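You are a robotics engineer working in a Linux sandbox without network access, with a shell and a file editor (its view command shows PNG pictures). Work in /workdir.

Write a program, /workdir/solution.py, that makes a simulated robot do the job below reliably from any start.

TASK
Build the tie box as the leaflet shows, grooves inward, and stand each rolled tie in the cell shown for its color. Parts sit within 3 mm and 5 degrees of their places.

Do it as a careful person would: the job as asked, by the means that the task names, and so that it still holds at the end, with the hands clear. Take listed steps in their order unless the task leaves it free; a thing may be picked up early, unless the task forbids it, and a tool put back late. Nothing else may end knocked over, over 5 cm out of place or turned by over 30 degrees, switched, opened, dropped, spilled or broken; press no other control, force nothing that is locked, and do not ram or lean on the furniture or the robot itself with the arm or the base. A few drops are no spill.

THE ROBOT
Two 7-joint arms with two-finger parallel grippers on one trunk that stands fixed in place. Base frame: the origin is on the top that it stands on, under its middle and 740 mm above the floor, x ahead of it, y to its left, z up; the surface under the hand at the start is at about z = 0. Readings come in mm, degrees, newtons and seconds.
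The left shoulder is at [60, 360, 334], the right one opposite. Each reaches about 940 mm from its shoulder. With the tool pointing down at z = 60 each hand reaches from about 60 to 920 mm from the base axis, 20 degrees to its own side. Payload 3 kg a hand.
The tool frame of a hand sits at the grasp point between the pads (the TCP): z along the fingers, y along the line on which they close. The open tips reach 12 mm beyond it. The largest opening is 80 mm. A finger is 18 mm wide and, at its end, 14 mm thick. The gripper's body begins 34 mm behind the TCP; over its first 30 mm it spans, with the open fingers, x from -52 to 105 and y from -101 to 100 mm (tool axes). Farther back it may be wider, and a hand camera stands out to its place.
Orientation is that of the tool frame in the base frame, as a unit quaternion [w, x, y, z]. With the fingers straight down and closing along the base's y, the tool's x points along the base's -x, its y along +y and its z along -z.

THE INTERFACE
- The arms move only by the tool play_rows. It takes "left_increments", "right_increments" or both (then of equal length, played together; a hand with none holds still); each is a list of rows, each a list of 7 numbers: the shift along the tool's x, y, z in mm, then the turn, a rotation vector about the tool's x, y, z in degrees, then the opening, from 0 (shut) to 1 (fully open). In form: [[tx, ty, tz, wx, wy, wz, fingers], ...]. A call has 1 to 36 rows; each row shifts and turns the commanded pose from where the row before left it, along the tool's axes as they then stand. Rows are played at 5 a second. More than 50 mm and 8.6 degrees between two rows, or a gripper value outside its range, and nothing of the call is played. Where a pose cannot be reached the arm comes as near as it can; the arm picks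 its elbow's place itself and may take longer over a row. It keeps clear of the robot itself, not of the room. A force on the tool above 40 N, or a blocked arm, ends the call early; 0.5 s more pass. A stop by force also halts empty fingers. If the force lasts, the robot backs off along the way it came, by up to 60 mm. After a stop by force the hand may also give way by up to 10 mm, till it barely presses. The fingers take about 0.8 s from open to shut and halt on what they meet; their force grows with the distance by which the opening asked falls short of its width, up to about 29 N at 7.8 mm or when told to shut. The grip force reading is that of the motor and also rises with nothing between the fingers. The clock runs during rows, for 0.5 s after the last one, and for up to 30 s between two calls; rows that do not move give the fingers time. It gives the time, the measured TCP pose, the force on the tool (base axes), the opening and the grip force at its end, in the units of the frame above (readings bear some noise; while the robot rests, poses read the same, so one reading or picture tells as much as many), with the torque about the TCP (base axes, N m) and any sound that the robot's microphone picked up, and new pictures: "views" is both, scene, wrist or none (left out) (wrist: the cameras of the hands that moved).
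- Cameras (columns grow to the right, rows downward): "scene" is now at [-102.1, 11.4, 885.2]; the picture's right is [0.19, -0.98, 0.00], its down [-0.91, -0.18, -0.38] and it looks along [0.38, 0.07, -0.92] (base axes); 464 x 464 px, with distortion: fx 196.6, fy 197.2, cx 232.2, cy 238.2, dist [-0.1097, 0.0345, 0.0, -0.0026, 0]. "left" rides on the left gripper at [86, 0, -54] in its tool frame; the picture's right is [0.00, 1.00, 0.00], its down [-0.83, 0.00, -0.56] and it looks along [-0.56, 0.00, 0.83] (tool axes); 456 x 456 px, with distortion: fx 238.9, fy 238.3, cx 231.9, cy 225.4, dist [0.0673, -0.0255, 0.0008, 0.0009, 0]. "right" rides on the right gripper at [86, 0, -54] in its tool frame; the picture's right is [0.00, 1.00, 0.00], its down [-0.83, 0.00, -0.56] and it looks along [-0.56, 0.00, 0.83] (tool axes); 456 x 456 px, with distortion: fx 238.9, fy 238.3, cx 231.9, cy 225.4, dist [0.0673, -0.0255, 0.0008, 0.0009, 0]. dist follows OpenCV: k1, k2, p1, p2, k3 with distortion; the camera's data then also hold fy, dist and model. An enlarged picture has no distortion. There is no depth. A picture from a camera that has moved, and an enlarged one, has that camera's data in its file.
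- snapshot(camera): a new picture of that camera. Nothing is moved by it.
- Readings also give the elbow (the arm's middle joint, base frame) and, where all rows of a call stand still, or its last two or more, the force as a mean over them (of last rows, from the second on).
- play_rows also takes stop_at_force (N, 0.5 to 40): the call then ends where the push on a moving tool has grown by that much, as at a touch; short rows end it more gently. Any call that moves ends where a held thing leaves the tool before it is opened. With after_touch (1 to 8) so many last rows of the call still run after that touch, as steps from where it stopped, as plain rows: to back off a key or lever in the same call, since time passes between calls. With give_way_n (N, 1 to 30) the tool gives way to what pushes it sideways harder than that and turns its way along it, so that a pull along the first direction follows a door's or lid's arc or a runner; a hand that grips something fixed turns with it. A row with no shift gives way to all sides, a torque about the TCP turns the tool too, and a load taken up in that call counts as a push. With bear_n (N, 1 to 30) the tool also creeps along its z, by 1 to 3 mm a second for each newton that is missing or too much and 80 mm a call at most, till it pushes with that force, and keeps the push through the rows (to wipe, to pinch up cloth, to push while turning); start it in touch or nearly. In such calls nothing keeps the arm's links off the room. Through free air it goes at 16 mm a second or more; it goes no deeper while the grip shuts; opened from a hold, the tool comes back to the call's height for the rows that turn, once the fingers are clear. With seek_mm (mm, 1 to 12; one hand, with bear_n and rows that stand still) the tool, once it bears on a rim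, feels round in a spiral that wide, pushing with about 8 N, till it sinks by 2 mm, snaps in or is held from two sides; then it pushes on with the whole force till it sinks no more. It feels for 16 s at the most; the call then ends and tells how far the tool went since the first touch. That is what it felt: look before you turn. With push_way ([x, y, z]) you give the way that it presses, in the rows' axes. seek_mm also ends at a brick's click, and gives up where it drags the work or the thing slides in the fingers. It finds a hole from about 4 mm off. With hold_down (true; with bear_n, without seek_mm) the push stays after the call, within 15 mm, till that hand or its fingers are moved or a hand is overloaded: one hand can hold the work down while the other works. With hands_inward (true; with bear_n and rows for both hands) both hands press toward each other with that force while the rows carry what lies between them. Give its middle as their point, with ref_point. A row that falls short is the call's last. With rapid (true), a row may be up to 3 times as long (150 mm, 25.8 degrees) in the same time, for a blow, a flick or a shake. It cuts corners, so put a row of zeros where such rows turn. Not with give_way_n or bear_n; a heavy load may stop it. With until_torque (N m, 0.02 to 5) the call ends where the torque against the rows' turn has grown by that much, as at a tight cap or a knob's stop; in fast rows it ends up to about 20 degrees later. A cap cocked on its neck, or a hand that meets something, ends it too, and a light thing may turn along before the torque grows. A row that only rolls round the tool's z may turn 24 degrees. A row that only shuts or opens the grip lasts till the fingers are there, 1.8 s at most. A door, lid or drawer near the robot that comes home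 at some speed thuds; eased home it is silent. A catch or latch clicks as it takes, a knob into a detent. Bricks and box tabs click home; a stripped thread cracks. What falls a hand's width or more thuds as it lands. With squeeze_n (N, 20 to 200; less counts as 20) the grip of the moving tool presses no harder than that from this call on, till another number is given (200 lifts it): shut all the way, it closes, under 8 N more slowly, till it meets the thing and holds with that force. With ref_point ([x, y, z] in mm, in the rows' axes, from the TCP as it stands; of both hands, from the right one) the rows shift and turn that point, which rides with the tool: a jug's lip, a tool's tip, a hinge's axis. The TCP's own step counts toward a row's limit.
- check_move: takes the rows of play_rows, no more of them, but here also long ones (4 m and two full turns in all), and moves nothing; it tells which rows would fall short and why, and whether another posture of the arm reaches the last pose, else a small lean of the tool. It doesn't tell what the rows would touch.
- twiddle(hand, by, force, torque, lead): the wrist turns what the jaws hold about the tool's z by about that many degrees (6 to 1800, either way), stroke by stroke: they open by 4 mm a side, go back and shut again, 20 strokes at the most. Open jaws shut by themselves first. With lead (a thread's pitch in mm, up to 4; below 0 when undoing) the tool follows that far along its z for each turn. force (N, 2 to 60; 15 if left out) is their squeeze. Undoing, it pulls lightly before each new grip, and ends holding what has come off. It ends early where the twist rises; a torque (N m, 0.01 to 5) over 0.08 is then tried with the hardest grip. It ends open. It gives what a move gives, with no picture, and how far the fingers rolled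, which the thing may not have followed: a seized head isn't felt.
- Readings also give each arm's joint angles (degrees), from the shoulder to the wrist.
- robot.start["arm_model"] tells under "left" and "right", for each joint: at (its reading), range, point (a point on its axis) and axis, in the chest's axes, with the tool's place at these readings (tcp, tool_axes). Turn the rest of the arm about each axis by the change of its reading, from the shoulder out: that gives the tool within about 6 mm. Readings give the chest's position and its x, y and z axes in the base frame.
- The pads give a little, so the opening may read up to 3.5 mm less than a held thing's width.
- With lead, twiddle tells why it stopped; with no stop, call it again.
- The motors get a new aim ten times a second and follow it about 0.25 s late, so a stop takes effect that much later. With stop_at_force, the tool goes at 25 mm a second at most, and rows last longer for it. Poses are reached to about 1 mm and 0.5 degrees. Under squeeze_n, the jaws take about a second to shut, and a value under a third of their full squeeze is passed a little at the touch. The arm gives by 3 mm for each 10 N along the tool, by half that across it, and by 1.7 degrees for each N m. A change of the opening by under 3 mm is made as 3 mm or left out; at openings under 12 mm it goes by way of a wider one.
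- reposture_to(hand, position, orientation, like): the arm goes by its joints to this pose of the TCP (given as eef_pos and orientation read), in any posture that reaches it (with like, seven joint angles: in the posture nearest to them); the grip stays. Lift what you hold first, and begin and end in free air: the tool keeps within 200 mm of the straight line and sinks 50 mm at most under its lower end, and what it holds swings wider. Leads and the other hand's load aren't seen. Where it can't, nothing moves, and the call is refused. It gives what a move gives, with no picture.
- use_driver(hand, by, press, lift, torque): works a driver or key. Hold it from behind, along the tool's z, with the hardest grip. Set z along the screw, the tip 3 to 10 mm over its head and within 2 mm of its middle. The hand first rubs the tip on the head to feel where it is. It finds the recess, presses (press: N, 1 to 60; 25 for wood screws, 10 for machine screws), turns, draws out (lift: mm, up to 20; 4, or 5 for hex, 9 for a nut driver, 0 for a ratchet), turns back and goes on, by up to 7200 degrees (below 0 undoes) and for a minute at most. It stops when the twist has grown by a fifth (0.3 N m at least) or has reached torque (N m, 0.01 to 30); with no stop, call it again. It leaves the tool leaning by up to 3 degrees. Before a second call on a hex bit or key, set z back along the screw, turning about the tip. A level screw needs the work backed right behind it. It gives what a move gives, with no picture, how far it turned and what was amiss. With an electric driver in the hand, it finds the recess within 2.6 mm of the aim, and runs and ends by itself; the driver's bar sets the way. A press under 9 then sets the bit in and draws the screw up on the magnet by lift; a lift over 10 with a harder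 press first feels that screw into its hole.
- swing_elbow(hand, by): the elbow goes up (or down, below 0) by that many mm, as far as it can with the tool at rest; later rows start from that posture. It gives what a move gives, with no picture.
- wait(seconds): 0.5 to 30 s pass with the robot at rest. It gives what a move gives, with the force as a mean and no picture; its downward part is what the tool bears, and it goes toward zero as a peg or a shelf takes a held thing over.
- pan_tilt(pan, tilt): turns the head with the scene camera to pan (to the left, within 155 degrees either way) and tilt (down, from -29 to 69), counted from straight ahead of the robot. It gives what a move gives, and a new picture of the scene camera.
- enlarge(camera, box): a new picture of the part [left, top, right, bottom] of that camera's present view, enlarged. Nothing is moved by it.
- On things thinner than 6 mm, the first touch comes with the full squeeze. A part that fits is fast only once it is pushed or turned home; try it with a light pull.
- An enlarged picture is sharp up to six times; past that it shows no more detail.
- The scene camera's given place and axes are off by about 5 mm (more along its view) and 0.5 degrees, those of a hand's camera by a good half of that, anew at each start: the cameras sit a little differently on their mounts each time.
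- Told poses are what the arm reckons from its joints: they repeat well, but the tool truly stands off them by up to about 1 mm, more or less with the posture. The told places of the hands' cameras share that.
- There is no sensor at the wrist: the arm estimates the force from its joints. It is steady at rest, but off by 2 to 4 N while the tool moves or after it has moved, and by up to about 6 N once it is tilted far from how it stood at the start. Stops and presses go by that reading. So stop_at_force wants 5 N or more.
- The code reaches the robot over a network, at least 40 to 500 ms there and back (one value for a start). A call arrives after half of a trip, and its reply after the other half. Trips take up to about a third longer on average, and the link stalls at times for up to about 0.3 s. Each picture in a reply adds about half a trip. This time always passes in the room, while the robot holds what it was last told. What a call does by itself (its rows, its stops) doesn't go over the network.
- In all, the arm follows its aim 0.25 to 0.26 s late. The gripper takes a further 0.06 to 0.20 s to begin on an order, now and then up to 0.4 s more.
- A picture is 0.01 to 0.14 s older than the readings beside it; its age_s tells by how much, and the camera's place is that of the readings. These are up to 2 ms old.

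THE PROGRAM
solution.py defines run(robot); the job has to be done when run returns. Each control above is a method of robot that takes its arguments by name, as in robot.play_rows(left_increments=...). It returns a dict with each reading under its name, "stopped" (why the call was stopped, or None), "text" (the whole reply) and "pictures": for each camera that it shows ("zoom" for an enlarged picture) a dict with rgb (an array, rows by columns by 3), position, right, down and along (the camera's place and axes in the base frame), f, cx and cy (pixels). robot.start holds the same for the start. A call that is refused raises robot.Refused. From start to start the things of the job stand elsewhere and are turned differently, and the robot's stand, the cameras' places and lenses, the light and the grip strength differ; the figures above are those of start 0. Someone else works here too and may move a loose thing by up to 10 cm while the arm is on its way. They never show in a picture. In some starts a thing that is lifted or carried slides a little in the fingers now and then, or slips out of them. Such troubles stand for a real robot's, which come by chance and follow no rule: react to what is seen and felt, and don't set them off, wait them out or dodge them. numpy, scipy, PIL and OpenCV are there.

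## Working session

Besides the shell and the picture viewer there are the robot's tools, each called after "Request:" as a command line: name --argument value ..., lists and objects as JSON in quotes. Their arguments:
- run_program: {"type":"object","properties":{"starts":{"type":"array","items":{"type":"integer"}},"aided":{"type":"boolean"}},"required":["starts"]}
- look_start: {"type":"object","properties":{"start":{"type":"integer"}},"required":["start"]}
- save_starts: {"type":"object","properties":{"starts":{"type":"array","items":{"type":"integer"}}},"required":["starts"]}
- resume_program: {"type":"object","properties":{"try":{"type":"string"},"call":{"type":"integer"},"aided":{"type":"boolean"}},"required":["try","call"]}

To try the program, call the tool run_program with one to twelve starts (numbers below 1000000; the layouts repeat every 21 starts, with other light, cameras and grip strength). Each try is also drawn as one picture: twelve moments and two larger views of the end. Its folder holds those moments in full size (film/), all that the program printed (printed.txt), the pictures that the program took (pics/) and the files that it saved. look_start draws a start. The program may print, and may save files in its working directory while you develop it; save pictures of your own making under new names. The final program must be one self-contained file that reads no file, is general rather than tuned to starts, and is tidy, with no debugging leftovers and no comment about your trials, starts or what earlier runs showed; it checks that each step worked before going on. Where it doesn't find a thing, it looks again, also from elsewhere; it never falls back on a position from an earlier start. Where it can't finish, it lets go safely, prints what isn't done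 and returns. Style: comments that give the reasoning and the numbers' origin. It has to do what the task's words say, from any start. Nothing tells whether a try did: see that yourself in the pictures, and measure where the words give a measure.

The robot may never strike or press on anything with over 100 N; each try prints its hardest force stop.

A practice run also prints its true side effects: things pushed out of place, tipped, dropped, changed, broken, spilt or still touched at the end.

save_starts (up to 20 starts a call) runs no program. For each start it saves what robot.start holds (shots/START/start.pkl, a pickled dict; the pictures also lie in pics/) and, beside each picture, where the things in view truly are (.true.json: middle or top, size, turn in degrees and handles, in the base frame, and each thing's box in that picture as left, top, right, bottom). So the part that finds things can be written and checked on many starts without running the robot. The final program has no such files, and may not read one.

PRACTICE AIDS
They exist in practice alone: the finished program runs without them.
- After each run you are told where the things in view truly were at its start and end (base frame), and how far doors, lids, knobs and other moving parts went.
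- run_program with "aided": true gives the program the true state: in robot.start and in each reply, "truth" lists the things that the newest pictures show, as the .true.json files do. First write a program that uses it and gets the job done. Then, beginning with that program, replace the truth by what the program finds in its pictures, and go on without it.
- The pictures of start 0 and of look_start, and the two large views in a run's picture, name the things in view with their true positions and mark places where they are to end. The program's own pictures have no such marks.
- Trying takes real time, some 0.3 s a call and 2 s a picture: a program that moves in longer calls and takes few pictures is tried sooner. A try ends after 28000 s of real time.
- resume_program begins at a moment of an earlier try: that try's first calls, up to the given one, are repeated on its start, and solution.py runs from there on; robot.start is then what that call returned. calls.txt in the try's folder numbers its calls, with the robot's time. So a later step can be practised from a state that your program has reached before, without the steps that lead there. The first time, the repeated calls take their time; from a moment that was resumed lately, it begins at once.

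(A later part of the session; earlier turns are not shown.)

View /workdir/tmp/m.png

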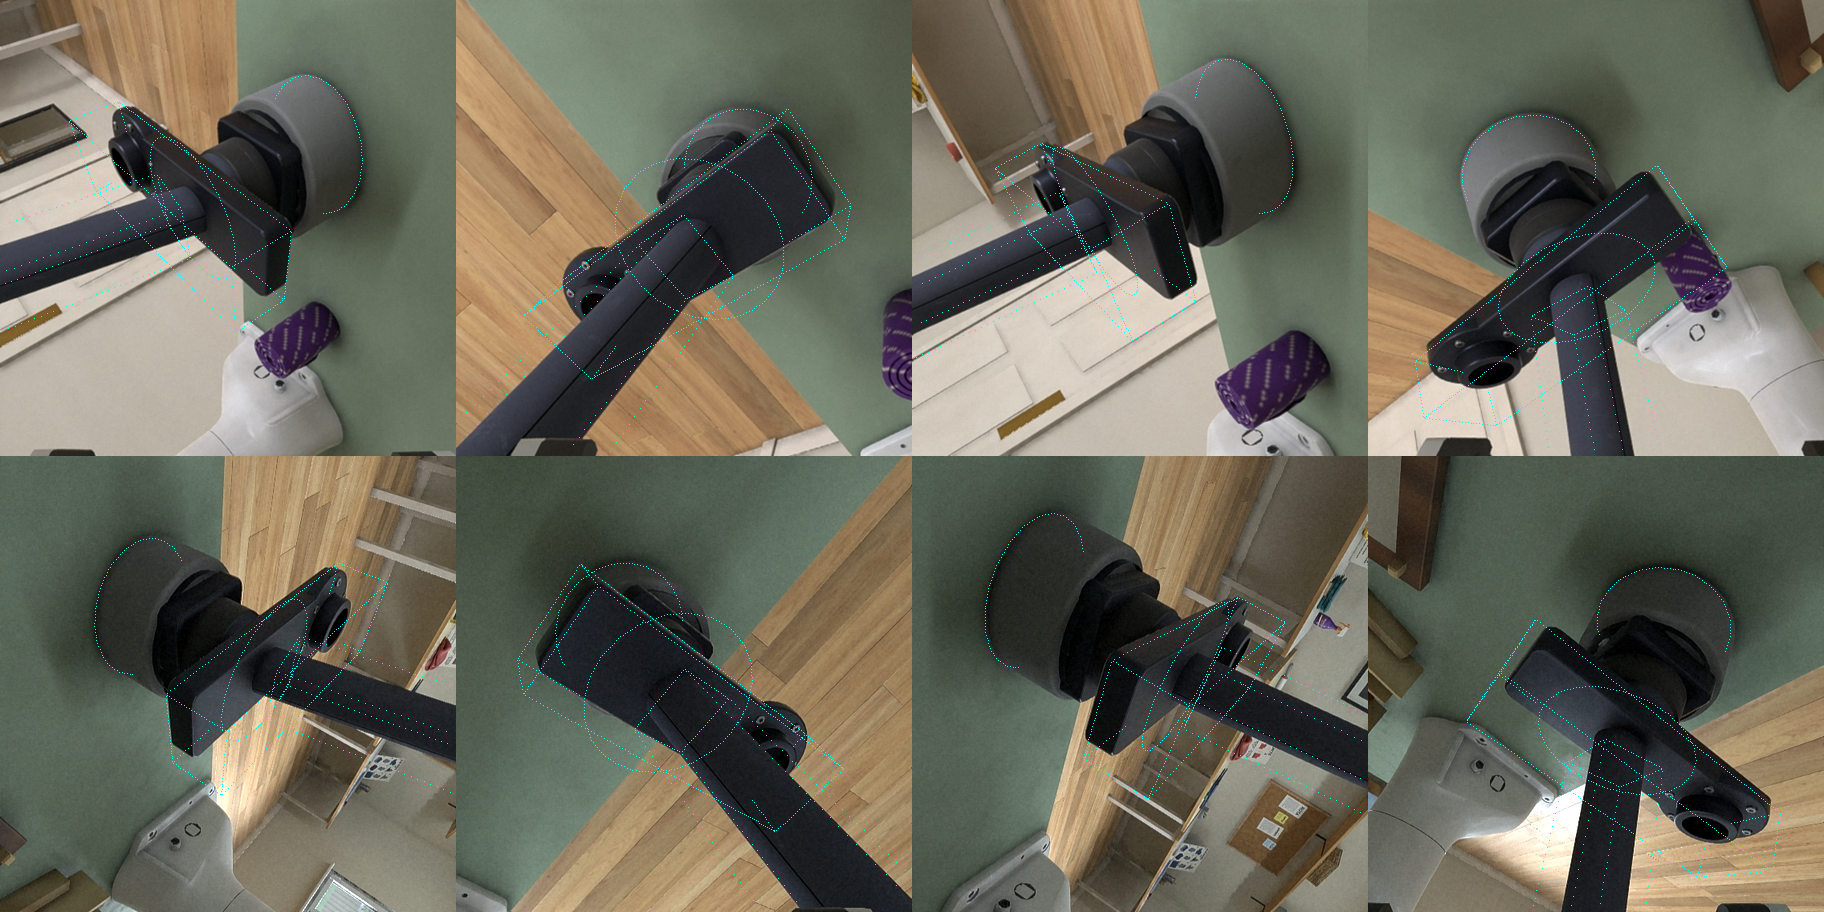

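```bash
cd /workdir && cat build.sh && wc -l src/*.py dev/*.py && cat src/a_head.py src/b_arm.py
```

```text
#!/bin/sh
# usage: build.sh [tail files...]  (default: all of src)
cd /workdir && cat src/*.py "$@" > solution.py
cat src/*.py > dev/lib.py
   107 src/a_head.py
   274 src/b_arm.py
   142 src/c_hand.py
   146 src/d_things.py
   231 src/e_vision.py
   120 src/f_plan.py
   183 src/g_look.py
    15 dev/draw.py
    36 dev/exp1.py
    46 dev/explib.py
    50 dev/kin0.py
  1203 dev/lib.py
    29 dev/log.py
     9 dev/truth.py
    54 dev/util.py
  2645 total
"""Builds the tie box of the leaflet and stands the six ties in their cells.

All lengths are in mm and all angles in degrees.  Poses are 4 x 4 matrices in the robot's base frame.
"""
import copy
import itertools

import cv2
import numpy as np
from scipy.optimize import least_squares, linear_sum_assignment
from scipy.spatial.transform import Rotation


class Trouble(Exception):
    """A step did not work; the caller looks again and retries, or gives up."""


# ---------------------------------------------------------------------------------------------- poses

def rot(axis, angle):
    """Rotation matrices about axis 0, 1 or 2, for one angle or an array of them."""
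    a = np.radians(angle)
    i, j = (axis + 1) % 3, (axis + 2) % 3
    R = np.zeros(np.shape(a) + (3, 3))
    R[..., axis, axis] = 1
    R[..., i, i] = R[..., j, j] = np.cos(a)
    R[..., j, i] = np.sin(a)
    R[..., i, j] = -np.sin(a)
    return R


def frame(position=(0, 0, 0), R=np.eye(3)):
    T = np.eye(4)
    T[:3, :3], T[:3, 3] = R, position
    return T


def upright(x, y, z=0, yaw=0):
    return frame((x, y, z), rot(2, yaw))


def raised(T, dz):
    return frame((0, 0, dz)) @ T


def inv(T):
    return frame(-T[:3, :3].T @ T[:3, 3], T[:3, :3].T)


def apply(T, points):
    return np.asarray(points, float) @ T[:3, :3].T + T[:3, 3]


def motion(v):
    """The pose of a shift v[:3] and a rotation vector v[3:]."""
    return frame(v[:3], Rotation.from_rotvec(v[3:], degrees=True).as_matrix())


def difference(A, B):
    """Shift and rotation vector that lead from pose A to pose B, in A's axes."""
    D = inv(A) @ B
    return np.r_[D[:3, 3], Rotation.from_matrix(D[:3, :3]).as_rotvec(degrees=True)]


def yaw_of(T):
    return np.degrees(np.arctan2(T[1, 0], T[0, 0]))


def tilt_of(T):
    return np.degrees(np.arccos(np.clip(T[2, 2], -1, 1)))


def norm(v):
    return np.linalg.norm(v, axis=-1)


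class Solid:
    """A box of half sizes `half` round `pose`, its upright edges rounded by `radius` (so also a cylinder)."""

    def __init__(self, pose, half, radius=0):
        self.pose, self.half, self.radius = pose, np.array(half, float), radius

    def moved(self, T):
        return Solid(T @ self.pose, self.half, self.radius)

    def distance(self, points):
        d = np.abs((points - self.pose[:3, 3]) @ self.pose[:3, :3]) - self.half
        a, b = d[..., 0] + self.radius, d[..., 1] + self.radius
        side = np.hypot(np.maximum(a, 0), np.maximum(b, 0)) + np.minimum(np.maximum(a, b), 0) - self.radius
        return np.hypot(np.maximum(side, 0), np.maximum(d[..., 2], 0)) + np.minimum(np.maximum(side, d[..., 2]), 0)

    def hides(self, eye, points, grow):
        """Whether the solid, grown by `grow`, lies between the eye and each point.  Round ones count as octagons."""
        axes, half = self.pose[:3, :3], self.half + grow
        if self.radius:
            axes = np.c_[axes, axes[:, :2] @ [[1, 1], [1, -1]] / 2 ** .5]
            half = np.r_[half, [(self.half[:2].sum() - 2 * self.radius) / 2 ** .5 + self.radius + grow] * 2]
        start, way = ((eye - self.pose[:3, 3]) @ axes)[:, None], axes.T @ (points - eye).T + 1e-9
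        t0, t1 = (-half[:, None] - start) / way, (half[:, None] - start) / way
        enter, leave = np.minimum(t0, t1).max(0), np.maximum(t0, t1).min(0)
        return (enter < leave) & (enter < 1) & (leave > 0)


def block(xs, ys, zs, radius=0):
    """The solid between the given bounds."""
    bounds = np.array([xs, ys, zs], float)
    return Solid(frame(bounds.mean(1)), np.abs(bounds[:, 1] - bounds[:, 0]) / 2, radius)


# ---------------------------------------------------------------------------------------------- the arms

# Link lengths as robot.start["arm_model"] gives them; the left arm is the mirror image of the right one.
UPPER_ARM = np.array([82.5, 0, 316])
FOREARM = np.array([-82.5, 0, 384])
WRIST_TO_TCP = np.array([-88., 0, 207])
FINGERS_DOWN = np.diag([-1., 1, -1])

# The links as spheres (x, y, z, radius), sized from side views of one arm taken by the other hand's camera.
# Each entry: the joint whose axes they turn with, the point they hang from, the spheres.
LINKS = [
    (0, 'shoulder', [(0, y, 0, 60) for y in (-65, 0, 65)] + [(0, y, -70, 56) for y in (-30, 30)]),
    (2, 'shoulder', [(0, 0, 75, 66), (0, 0, 140, 58), (0, 0, 200, 58), (35, 0, 260, 70)]),
    (3, 'elbow', [(0, -55, 0, 58), (0, 55, 0, 58), (-45, 0, 45, 68), (-82, 0, 105, 58), (-82, 0, 165, 56)]),
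    (4, 'wrist', [(0, 45, -165, 44), (0, 72, -110, 40), (0, 78, -55, 42), (0, 68, 0, 50)]),
    (5, 'wrist', [(0, -5, 0, 52), (-45, 0, 15, 48), (-88, 0, -48, 44), (-88, 0, 0, 46), (-88, 0, 45, 46)]),
]
LINK_RADII = np.array([sphere[3] for _, _, spheres in LINKS for sphere in spheres], float)
SHOULDER_SPHERES = slice(0, 5)
INNER_SPHERES = slice(0, 9)        # shoulder and upper arm, which the folded wrist and the hand can meet
OUTER_SPHERES = slice(14, None)    # from the middle of the forearm to the wrist
GRIPPER = np.array(
    [(0, 0, -135, 46), (0, -70, -125, 26), (0, 70, -125, 26)]                                   # flange, knob, cable
    + [(0, y, z, 22) for y in np.linspace(-80, 80, 7) for z in (-56, -88)]                      # body
    + [(-43, -9, -52, 10), (-43, 9, -52, 10), (-40, 0, -68, 17)]                                # box on its back
    + [(93, 0, -63, 18), (65, 0, -77, 9), (42, 0, -86, 9)], float)                              # camera and stalk


def hand_spheres(width):
    """The gripper with its fingers at that opening, in the tool frame."""
    finger = [(3, 7, 5, 7), (-3, 7, 5, 7), (0, 8, -3, 8), (0, 14, -14, 9), (0, 17, -26, 10)]
    return np.vstack([GRIPPER, [(x, side * (width / 2 + y), z, r) for x, y, z, r in finger for side in (-1, 1)]])


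def hand_blocks(width):
    """What of the gripper can hide things from its own camera, in the tool frame."""
    blocks = [block((-23, 23), (-103, 103), (-110, -33))]
    for side in (-1, 1):
        for half, y0, y1, z0, z1 in (9.5, 0, 15, -6, 12), (10.5, 4, 20, -14, -5), (11.5, 9, 26, -34, -14):
            blocks.append(block((-half, half), (side * (width / 2 + y0), side * (width / 2 + y1)), (z0, z1)))
    return blocks


class Arm:
    """Kinematics of one arm.  Postures are arrays of seven joint angles, or stacks of them."""

    def __init__(self, name, start):
        model = start['arm_model'][name]
        self.side = 1 if name == 'left' else -1
        self.mirror = np.array([1, -self.side, 1])
        self.shoulder = np.array(start['chest position']) + model['point'][0]
        self.limits = np.array(model['range'])

    def chain(self, q):
        R, axes = np.eye(3), []
        for joint in range(7):
            R = R @ rot(1 if joint % 2 else 2, q[..., joint])
            axes.append(R)
        elbow = axes[2] @ UPPER_ARM
        return axes, {'shoulder': 0 * elbow, 'elbow': elbow, 'wrist': elbow + axes[3] @ FOREARM}

    def tool(self, q):
        axes, points = self.chain(q)
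        T = np.zeros(q.shape[:-1] + (4, 4))
        T[..., :3, :3] = axes[6] * self.mirror * self.mirror[:, None]
        T[..., :3, 3] = self.shoulder + (points['wrist'] + axes[5] @ WRIST_TO_TCP) * self.mirror
        T[..., 3, 3] = 1
        return T

    def link_centres(self, q):
        axes, points = self.chain(q)
        centres = [points[origin][..., None, :] + np.array(spheres, float)[:, :3] @ np.swapaxes(axes[joint], -1, -2)
                   for joint, origin, spheres in LINKS]
        return self.shoulder + np.concatenate(centres, -2) * self.mirror

    def slack(self, q):
        """How far each joint is from the nearer end of its range."""
        return np.minimum(q - self.limits[:, 0], self.limits[:, 1] - q)

    def postures(self, T, step=3):
        """All postures that put the tool at T, one set for every `step` degrees of the last joint.

        That joint fixes the wrist's place; the distance from the shoulder then gives the elbow's bend,
        and the direction of the shoulder as the wrist sees it gives the two other wrist joints.
        """
        q7 = np.arange(*self.limits[6], step)
        R6 = T[:3, :3] * self.mirror * self.mirror[:, None] @ rot(2, -q7)
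        wrist = (T[:3, 3] - self.shoulder) * self.mirror - R6 @ WRIST_TO_TCP
        a, b = norm(UPPER_ARM), norm(FOREARM)
        bent = np.arctan2(UPPER_ARM[0], UPPER_ARM[2]) - np.arctan2(FOREARM[0], FOREARM[2])
        found = []
        with np.errstate(invalid='ignore'):
            q4 = np.degrees(np.arccos((norm(wrist) ** 2 - a * a - b * b) / (2 * a * b)) + bent)
            v = UPPER_ARM @ rot(1, q4) + FOREARM
            u = np.einsum('nji,nj->ni', R6, wrist)
            sine = -u[:, 1] / v[:, 0]
            for cosine in np.sqrt(1 - sine ** 2), -np.sqrt(1 - sine ** 2):
                q5 = np.degrees(np.arctan2(sine, cosine))
                q6 = (np.degrees(np.arctan2(v[:, 0] * cosine, v[:, 2]) - np.arctan2(u[:, 0], u[:, 2])) + 90) % 360 - 90
                R3 = R6 @ rot(1, -q6) @ rot(2, -q5) @ rot(1, -q4)
                for s in (1, -1):
                    q1 = np.degrees(np.arctan2(s * R3[:, 1, 2], s * R3[:, 0, 2]))
                    q2 = s * np.degrees(np.arccos(R3[:, 2, 2]))
                    q3 = np.degrees(np.arctan2(s * R3[:, 2, 1], -s * R3[:, 2, 0]))
                    found.append(np.c_[q1, q2, q3, q4, q5, q6, q7])
            found = np.vstack(found)
            return found[self.slack(found).min(1) > 3]

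    def follow(self, q, poses):
        """The postures that least joint motion gives along a line of tool poses, much as the robot picks them."""
        path = []
        for T in poses:
            for _ in range(3):
                here = self.tool(q + np.vstack([np.zeros(7), 0.01 * np.eye(7)]))
                moves = inv(here[0]) @ np.concatenate([T[None], here[1:]])
                # 3 mm of shift count as much as one degree of turn.
                v = np.c_[moves[:, :3, 3] / 3, Rotation.from_matrix(moves[:, :3, :3]).as_rotvec(degrees=True)]
                J = v[1:].T / 0.01
                q = q + J.T @ np.linalg.solve(J @ J.T + 1e-4 * np.eye(6), v[0])
            path.append(q if norm(v[0]) < 1 else q * np.nan)

    def strain(self, q):
        """A cost that prefers the elbow up over the line from shoulder to wrist and all joints off their ends."""
        axes, points = self.chain(q)
        swing = np.degrees(np.abs(np.arcsin(axes[3][..., 2, 1])))
        flipped = np.maximum(np.abs(q[..., 2]) - 70, 0) + np.maximum(np.abs(q[..., 4]) - 70, 0)
        low = np.maximum(150 - points['elbow'][..., 2], 0)
        return 0.5 * swing + 0.5 * flipped + 0.2 * low + 3 * np.maximum(14 - self.slack(q), 0).sum(-1)

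    def foot(self):
        """The arm's fixed column and mounting plate."""
        at = frame((*self.shoulder[:2], 0))
        return [block((-58, 58), (-58, 58), (0, 230), 58).moved(at),
                block((-150, 68), (-70, 70), (0, 100), 66).moved(at),
                block((-160, 76), (-92, 92), (0, 20), 70).moved(at)]


# The scene camera's mast: a drum, a platform on it, and a pole that leans back by 11 degrees.
MAST = [block((-48, 48), (-48, 48), (0, 110), 48), block((-110, 78), (-28, 28), (95, 135)),
        block((-20, 20), (-20, 20), (0, 800), 20).moved(frame((-5, 0, 120), rot(1, -11)))]

ARM_GAP = 12     # least distance of the arm from anything; its spheres are good to about half of that
HAND_GAP = 1.5   # least distance of the fingers from what stands beside the thing that they take


class Space:
    """Tells how freely one arm can stand and move among the things, with what its hand holds."""

    def __init__(self, arm, things, body, other_arm, width, load=None):
        self.arm, self.things, self.body, self.other_arm = arm, things, body, other_arm
        self.hand = hand_spheres(width)
        self.load = np.zeros((0, 4)) if load is None else load

    @staticmethod
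    def gap(centres, radii, solids):
        gaps = np.full(centres.shape[:-2], 1e3)
        if centres.shape[-2]:
            low, high = centres.reshape(-1, 3).min(0), centres.reshape(-1, 3).max(0)
            for solid in solids:
                at = solid.pose[:3, 3]
                if norm(at - np.clip(at, low, high)) < norm(solid.half) + radii.max() + 60:
                    gaps = np.minimum(gaps, (solid.distance(centres) - radii).min(-1))
        return gaps

    @staticmethod
    def sphere_gap(centres, radii, others, other_radii):
        squares = ((centres ** 2).sum(-1)[..., None] + (others ** 2).sum(-1)[..., None, :]
                   - 2 * centres @ np.swapaxes(others, -1, -2))
        return (np.sqrt(np.abs(squares)) - radii[:, None] - other_radii).min((-1, -2))

    def tool_spheres(self, T, with_load):
        spheres = np.vstack([self.hand, self.load]) if with_load else self.hand
        return spheres[:, :3] @ np.swapaxes(T[..., :3, :3], -1, -2) + T[..., None, :3, 3], spheres[:, 3]

    def hand_gap(self, T, with_load=True):
        """Distance of the hand at the pose or poses T from the things on the table."""
        return self.gap(*self.tool_spheres(T, with_load), self.things)

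    def arm_gap(self, q):
        """Distance of the links from everything, and of the hand from the robot itself."""
        links = self.arm.link_centres(q)
        hand, hand_radii = self.tool_spheres(self.arm.tool(q), True)
        moving = slice(SHOULDER_SPHERES.stop, None)
        outer = np.concatenate([links[..., OUTER_SPHERES, :], hand], -2)
        outer_radii = np.r_[LINK_RADII[OUTER_SPHERES], hand_radii]
        whole, whole_radii = np.concatenate([links, hand], -2), np.r_[LINK_RADII, hand_radii]
        return np.min([
            self.gap(links[..., moving, :], LINK_RADII[moving], self.things + self.body),
            self.gap(hand, hand_radii, self.body),
            self.gap(outer, outer_radii, self.arm.foot()),
            self.sphere_gap(outer, outer_radii, links[..., INNER_SPHERES, :], LINK_RADII[INNER_SPHERES]),
            self.sphere_gap(hand, hand_radii, links[..., 12:17, :], LINK_RADII[12:17]) + 10,
            self.sphere_gap(whole, whole_radii, self.other_arm[:, :3], self.other_arm[:, 3])], axis=0)

    def best_postures(self, T, count, near=None):
        """Up to `count` clearly different, clear postures for the tool pose T, with their costs, best first."""
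        q = self.arm.postures(T)
        cost = self.arm.strain(q)
        if near is not None and len(q):
            cost = cost + 0.1 * np.abs(q - near).max(1)
        order = np.argsort(cost)[:60]
        q, cost = q[order], cost[order]
        if len(q):
            gap = self.arm_gap(q)
            cost = np.where(gap > ARM_GAP, cost + 1.5 * np.maximum(35 - gap, 0), np.inf)
        chosen = []
        for i in np.argsort(cost):
            if np.isfinite(cost[i]) and len(chosen) < count and all(np.abs(q[i] - c).max() > 15 for _, c in chosen):
                chosen.append((cost[i], q[i]))
        return chosen

    def way_down(self, T, lift):
        """How to come to the tool pose T along a line from `lift` higher up: (cost, posture there, pose there).

        The line is upright if that is possible, else it runs along the fingers.  The cost is infinite if neither is.
        """
        for penalty, way in (0, np.array([0, 0, 1.])), (20, -T[:3, 2] / max(-T[2, 2], .7)):
            line = np.array([frame(way * lift * share) @ T for share in (1, .66, .33, 0)])
            gap = self.hand_gap(line, with_load=False).min()
            if gap < HAND_GAP or self.gap(*self.tool_spheres(line, False), self.body).min() < ARM_GAP:
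                continue
            options = []
            for _, q in self.best_postures(line[0], 3):
                path = np.vstack([q, self.arm.follow(q, line[1:])])
                if np.isfinite(path).all() and self.arm.slack(path).min() > 3:
                    arm_gap = self.arm_gap(path).min()
                    if arm_gap > ARM_GAP:
                        cost = self.arm.strain(path).max() + 1.5 * max(35 - arm_gap, 0) + 3 * max(10 - gap, 0)
                        options.append((cost + penalty, q, line[0]))
            if options:
                return min(options, key=lambda option: option[0])
        return np.inf, None, None

    def free_line(self, a, b, arm_gap, hand_gap):
        q = np.linspace(a, b, int(np.abs(b - a).max() / 1.5) + 2)
        return all(self.hand_gap(self.arm.tool(part)).min() > hand_gap and self.arm_gap(part).min() > arm_gap
                   for part in (q[::6], q))

    def route(self, start, goal):
        """Postures from start to goal between which all joints can turn evenly without touching anything."""
        ends = np.array([start, goal])
        arm_gap = min(25, self.arm_gap(ends).min() - 4)
        hand_gap = min(30, self.hand_gap(self.arm.tool(ends)).min() - 4)

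        def free(a, b):
            return self.free_line(a, b, arm_gap, hand_gap)

        if free(start, goal):
            return [goal]
        # Grow a tree from either end till they meet; stepping aside means mostly going up and over.
        random = np.random.default_rng(0)
        trees = [[[start]], [[goal]]]
        for attempt in range(1200):
            tree, other = trees[attempt % 2], trees[1 - attempt % 2]
            spread = 10 + attempt / 15
            aim = start + random.random() * (goal - start) + spread * random.normal((0, -.5, 0, -1, 0, 1.2, 0), 1)
            aim = np.clip(aim, self.arm.limits[:, 0] + 8, self.arm.limits[:, 1] - 8)
            branch = min(tree, key=lambda path: norm(path[-1] - aim))
            aim = branch[-1] + (aim - branch[-1]) * min(1, 45 / np.abs(aim - branch[-1]).max())
            if not free(branch[-1], aim):
                continue
            tree.append(branch + [aim])
            meeting = min(other, key=lambda path: norm(path[-1] - aim))
            if free(aim, meeting[-1]):
                path = (tree[-1] + meeting[::-1])[::-1 if attempt % 2 else 1]
                short = [0]
                while short[-1] < len(path) - 1:
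                    short.append(next(j for j in range(len(path) - 1, short[-1], -1)
                                      if j == short[-1] + 1 or free(path[short[-1]], path[j])))
                return [path[j] for j in short[1:]]
        raise Trouble('no free way for the arm')
```

```bash
cd /workdir && cat src/c_hand.py src/d_things.py
```

```text
# ---------------------------------------------------------------------------------------------- cameras and hands

class Picture:
    """An undistorted picture with the pose of the camera that took it."""

    def __init__(self, data, correction=np.eye(4)):
        self.rgb = np.asarray(data['rgb'], np.float32)
        self.f, self.centre = data['f'], np.array([data['cx'], data['cy']])
        self.told = frame(data['position'], Rotation.from_matrix(np.c_[data['right'], data['down'], data['along']]).as_matrix())
        self.pose = self.told @ correction
        self.gradients = None
        self.spheres, self.screens = np.zeros((0, 4)), []    # what of the robot was in view

    @property
    def eye(self):
        return self.pose[:3, 3]

    def pixels(self, points):
        p = (points - self.eye) @ self.pose[:3, :3]
        return self.centre + self.f * p[..., :2] / np.maximum(p[..., 2:], 1)

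    def on_level(self, pixels, z):
        """The points at height z that the pixels show."""
        xy = (np.asarray(pixels, float) - self.centre) / self.f
        rays = xy @ self.pose[:3, :2].T + self.pose[:3, 2]
        return self.eye + rays * (z - self.eye[2]) / np.minimum(rays[..., 2:], -1e-3)

    def inside(self, pixels, border=2):
        return ((pixels > border) & (pixels < np.array(self.rgb.shape[1::-1]) - 1 - border)).all(-1)

    @staticmethod
    def sample(image, pixels):
        """The image's values at an array of pixels of any shape."""
        count = pixels.size // 2
        rows = np.resize(pixels.astype(np.float32), (count // 1024 + 1, 1024, 2))    # remap takes no longer rows
        values = cv2.remap(image, rows, None, cv2.INTER_LINEAR, borderMode=cv2.BORDER_REPLICATE)
        return values.reshape(-1, *image.shape[2:])[:count].reshape(pixels.shape[:-1] + image.shape[2:])


class Camera:
    """Takes enlarged pictures, which are sharper than the whole view and free of distortion."""

    def __init__(self, robot, name):
        self.robot, self.name = robot, name
        self.view = Picture(robot.start['pictures'][name])
        self.lens = robot.start['pictures'][name].get('dist', np.zeros(5))
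        self.correction = np.eye(4)    # from the told pose of the camera to its true one

    def shoot(self, points=None, told=None):
        """A picture of the smallest square that holds the points; `told` is the camera's pose if it has moved."""
        size = len(self.view.rgb)
        low, side = np.zeros(2), size
        if told is not None:
            self.view.told = told
        if points is not None:
            self.view.pose = self.view.told @ self.correction
            xy = np.clip((self.view.pixels(np.asarray(points, float)) - self.view.centre) / self.view.f, -1.3, 1.3)
            r2 = (xy ** 2).sum(-1, keepdims=True)
            uv = np.clip(self.view.centre + self.view.f * xy * (1 + self.lens[0] * r2 + self.lens[1] * r2 ** 2), 0, size)
            side = np.clip(np.ptp(uv, axis=0).max() + 6, size / 6, size)    # nothing is gained beyond six times
            low = np.clip((uv.min(0) + uv.max(0) - side) / 2, 0, size - side)
        box = [int(v) for v in (*low, *(np.floor(low) + int(side)))]
        return Picture(self.robot.enlarge(camera=self.name, box=box)['pictures']['zoom'], self.correction)


class Hand:
    """One arm with its gripper and camera.  Keeps track of the commanded pose, from which all rows count."""

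    def __init__(self, robot, name):
        self.robot, self.name = robot, name
        self.arm = Arm(name, robot.start)
        self.camera = Camera(robot, name)
        self.read(robot.start)
        self.aim, self.opening = self.pose, 80
        self.mount, self.mounts = inv(self.pose) @ self.camera.view.told, []
        self.held, self.in_hand = None, None    # the thing in the jaws and its pose in the tool frame
        # At rest the arm stands folded and high, turned away from the middle as far as the side wall allows.
        self.rest = np.array([-35 if name == 'left' else -5, -36, 0, 135, 0, 80, 0.])

    def read(self, reply):
        w, *xyz = reply[self.name + '_orientation']
        self.pose = frame(reply[self.name + '_eef_pos'], Rotation.from_quat([*xyz, w]).as_matrix())
        self.q = np.array(reply[self.name + '_joint angles'])
        self.width = reply[self.name + '_width']
        self.force = np.array(reply[self.name + '_wrist_force'])
        self.stopped, self.text = reply['stopped'], reply['text']

    def spheres(self, q):
        hand = hand_spheres(self.width)
        return np.vstack([np.c_[self.arm.link_centres(q), LINK_RADII], np.c_[apply(self.arm.tool(q), hand[:, :3]), hand[:, 3]]])

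    def shoot(self, points=None):
        """A picture.  It tells the camera's axes more finely than the readings tell the tool's, so they are taken over."""
        picture = self.camera.shoot(points, self.pose @ self.mount)
        if len(self.mounts) < 5:
            self.mounts.append(difference(self.mount, inv(self.pose) @ picture.told))
            self.mount = self.mount @ motion(self.mounts[-1] / len(self.mounts))
        self.pose = picture.told @ inv(self.mount)
        return picture

    def rows(self, poses, step):
        """Rows that lead in straight lines through the poses, at most `step` mm each."""
        rows, at = [], self.aim
        for goal in poses:
            v, start = difference(at, goal), at
            count = int(max(norm(v[:3]) / step, norm(v[3:]) / min(8, step / 3))) + 1
            for i in range(1, count + 1):
                to = start @ motion(v * i / count)
                rows.append([*map(float, difference(at, to)), self.opening / 80])
                at = to
        return rows

    def move(self, *poses, step=20, **options):
        """Goes through the poses; False if something stopped the hand or it fell short."""
        rows = self.rows(poses, step)
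        self.aim = poses[-1]
        for first in range(0, len(rows), 36):
            self.read(self.robot.play_rows(**{self.name + '_increments': rows[first:first + 36]}, **options))
            if self.stopped or 'short' in self.text:
                self.aim = self.pose
                return False
        return True

    def grip(self, opening):
        self.opening = float(np.clip(opening, 0, 80))
        self.move(self.aim, self.aim)

    def reposture(self, q):
        """Turns the joints evenly to q, in parts short enough for the robot to take the direct way."""
        for part in np.linspace(self.q, q, int(np.abs(q - self.q).max() / 70) + 2)[1:]:
            T = self.arm.tool(part)
            x, y, z, w = Rotation.from_matrix(T[:3, :3]).as_quat()
            try:
                self.read(self.robot.reposture_to(hand=self.name, position=T[:3, 3].tolist(),
                                                  orientation=[float(v) for v in (w, x, y, z)], like=part.tolist()))
            except self.robot.Refused as refusal:
                raise Trouble(f'the {self.name} arm cannot go there: {refusal}') from None
            self.aim = self.pose if self.stopped else T
            if self.stopped:
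                raise Trouble(f'the {self.name} arm was stopped: {self.stopped}')


# ---------------------------------------------------------------------------------------------- the things

def loop(points):
    """The edges of a closed polygon."""
    points = np.asarray(points, float)
    return np.stack([points, np.roll(points, -1, 0)], 1)


def prism(outline, axis, low, high):
    """The edges of an outline that is drawn out along an axis."""
    ends = [np.insert(np.array(outline, float), axis, at, 1) for at in (low, high)]
    return np.vstack([loop(ends[0]), loop(ends[1]), np.stack(ends, 1)])


def rectangle(half_x, half_y, notches=(), depth=0):
    """A rectangle round the origin, with notches 6 mm wide in its +y side."""
    cuts = [(x + dx, half_y - dy) for x in sorted(notches, reverse=True) for dx, dy in ((3, 0), (3, depth), (-3, depth), (-3, 0))]
    return np.array([(-half_x, -half_y), (half_x, -half_y), (half_x, half_y), *cuts, (-half_x, half_y)], float)


def flat(outline, z):
    return loop(np.insert(np.array(outline, float), 2, z, 1))


def circle(radius, count=24):
    return radius * rot(2, np.arange(count) * 360 / count)[:, :2, 0]


def lattice(xs, ys, zs):
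    return np.array(list(itertools.product(xs, ys, zs)), float)


class Shape:
    """What a kind of thing looks like, in its own frame: z up from the middle of its foot.

    hull: the solids that a hand must avoid.  blocks: finer ones that tell which of its own edges are hidden.
    marks: (colour, weight, points); points in it should show its colour, those round it (weight < 0) should not.
    """

    def __init__(self, hull, edges, marks=(), blocks=None, turns=(0,)):
        self.hull, self.edges, self.marks, self.blocks, self.turns = hull, edges, marks, blocks or hull, turns
        self.half = hull[0].half
        self.height = 2 * self.half[2]
        self.size = norm(edges[..., :2]).max()


def board(length, thickness, height, colour, edges):
    along = np.linspace(-length / 2 + 5, length / 2 - 5, 12)
    marks = [(colour, 1, lattice(along, [0], [height - 4])), (colour, -.3, lattice([-length / 2 - 12, length / 2 + 12], [0], [height - 4]))]
    return Shape([block((-length / 2, length / 2), (-thickness / 2, thickness / 2), (0, height))], edges, marks)


def wall(length, grooves):
    return board(length, 9, 50, 'red wood', prism(rectangle(length / 2, 4.5, grooves, 3), 2, 0, 50))


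def divider(length, slots, way):
    """Its slots reach half way through, from the top (way 1) or from below (way -1)."""
    return board(length, 5, 46, 'pale wood', prism(rectangle(length / 2, 23, slots, 23) * (1, way) + (0, 23), 1, -2.5, 2.5))


def cylinder(radius, height, marks):
    return Shape([block((-radius, radius), (-radius, radius), (0, height), radius)],
                 np.vstack([flat(circle(radius), 0), flat(circle(radius), height)]), marks)


def core(radius, zs):
    return np.array([(x, y, z) for x, y in [(0, 0), *circle(radius, 8)] for z in zs])


def ring(outline, zs):
    return np.array([(x, y, z) for x, y in outline for z in zs])


# The kit's sizes, measured in close pictures.  Every groove, slot and socket is 1 mm wider than what goes into it.
FLOOR = 12                   # top of the base
PEG = np.array([108.5, 73])  # the pegs stand at the four mirror images of this point; the walls run between them
PITCH = 71                   # from one cell to the next
PEGS = lattice((-1, 1), (-1, 1), [0])[:, :2] * PEG
PLATE = (0, -87)             # the brass plate marks the front

POST = Shape(
    [block((-12, 12), (-12, 12), (0, 60))],
    prism([(-12, -12), (12, -12), (12, -5), (6, -5), (6, 5), (12, 5), (12, 12), (5, 12), (5, 6), (-5, 6), (-5, 12), (-12, 12)], 2, 0, 60),
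    [('post', 1, core(7, (6, 30, 54))), ('post', -.7, ring(circle(28, 12), (6, 54)))],
    [block(xs, ys, (0, 60)) for xs, ys in (((-12, 6), (-12, 6)), ((-12, 12), (-12, -5)), ((-12, -5), (-12, 12)), ((5, 12), (5, 12)))])
BOARDS = {'long wall': wall(204, (-PITCH / 2, PITCH / 2)), 'short wall': wall(133, (0,)),
          'long divider': divider(213, (-PITCH / 2, PITCH / 2), 1), 'cross divider': divider(142, (0,), -1)}
TIES = {colour: cylinder(26, 75, [(colour, 1, core(18, (10, 40, 70))), (colour, -.7, ring(circle(40, 12), (10, 70)))])
        for colour in ('red', 'blue', 'yellow', 'green', 'purple', 'white')}
BASE = Shape(
    [block((-126.5, 126.5), (-91, 91), (0, FLOOR))] + [block((x - 4, x + 4), (y - 4, y + 4), (0, 32)) for x, y in PEGS],
    np.vstack([flat(rectangle(126.4, 90.8), FLOOR - .4), flat(rectangle(103, 67.5), FLOOR + 1)]),
    [('dark wood', .5, np.vstack([lattice(range(-90, 91, 12), (-76, 76), [FLOOR]), lattice((-119, -112, 112, 119), range(-56, 57, 12), [FLOOR])])),
     ('felt', .5, lattice(range(-96, 97, 16), range(-60, 61, 15), [FLOOR])),
     ('dark wood', -.5, np.vstack([lattice(range(-120, 121, 12), (-104, -58, 58, 104), [FLOOR]), lattice((-140, -94, 94, 140), range(-56, 57, 12), [FLOOR])]))],
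    turns=range(-180, 0, 4))

# The rack holds the boards side by side, 36 mm apart and 8 mm over the table.
RACKED = [(name, upright(0, 36 * (i - 3), 8)) for i, name in enumerate(
    ['cross divider'] * 2 + ['short wall'] * 2 + ['long divider'] + ['long wall'] * 2)]
RACK = Shape([block((-42, 42), (-131, 131), (0, 22))], np.vstack([apply(T, BOARDS[name].edges) for name, T in RACKED]),
             [(colour, weight / 7, apply(T, points)) for name, T in RACKED for colour, weight, points in BOARDS[name].marks],
             [BOARDS[name].hull[0].moved(T) for name, T in RACKED] + [block((-42, 42), (-131, 131), (0, 22))], range(-180, 180, 4))

# The leaflet is an A3 sheet that leans back by 30 degrees; SHEET leads from its frame to that of its face.
SHEET = frame((0, 0, 1), rot(0, 60))
LEAFLET = Shape(
    [block((-213, 213), (0, 300), (-6, 0)).moved(SHEET), block((-213, 213), (0, 300), (-6, 0)).moved(upright(0, 300, 0, 180) @ SHEET)],
    apply(SHEET, np.vstack([flat(rectangle(212, 149) + (0, 149), 0), flat(rectangle(48, 34.5) + (102, 45), 0)])),
    [('white', 1, apply(SHEET, lattice((-200, -170, -30, 0, 30, 170, 200), (10, 40, 70), [0]))),
     ('white', -.6, lattice(range(-200, 201, 25), [-14], [0])), ('white', -.4, apply(SHEET, lattice((-228, 228), (10, 40, 70), [0])))],
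    turns=range(-130, -49, 4))
PLAN = SHEET @ frame((102, 45, 0))    # the view from above, drawn at a scale of 0.38
PLAN_SCALE = 0.38

# The spray can is no part of the job, but it is tall and as yellow as one of the ties.
CAN = cylinder(28, 210, [('yellow', .7, core(14, (15, 55, 95, 135))), ('teal', .6, core(14, (185,))),
                         ('yellow', -.3, ring(circle(48, 12), (15, 95)))])


class Thing:
    def __init__(self, name, shape, pose):
        self.name, self.shape, self.pose = name, shape, pose
        self.seat = None      # its place in the base's frame, once it is in the box
        self.blur = np.inf    # mm per pixel of the picture that gave the pose

    @property
    def solids(self):
        return [solid.moved(self.pose) for solid in self.shape.hull]

    def corners(self, margin=0):
        """The corners of a box round it, with a margin at the sides."""
        points = self.shape.edges.reshape(-1, 3)
        return apply(self.pose, lattice(*np.c_[points.min(0) - (margin, margin, 0), points.max(0) + (margin, margin, 0)]))


def together(things, origin):
    """One shape for things that stand together, in the frame `origin`."""
    parts = [(thing.shape, inv(origin) @ thing.pose) for thing in things]
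    return Shape([solid.moved(T) for shape, T in parts for solid in shape.hull],
                 np.vstack([apply(T, shape.edges) for shape, T in parts]),
                 [(colour, weight / len(parts), apply(T, points)) for shape, T in parts for colour, weight, points in shape.marks],
                 [solid.moved(T) for shape, T in parts for solid in shape.blocks], range(-180, 180, 4))
```

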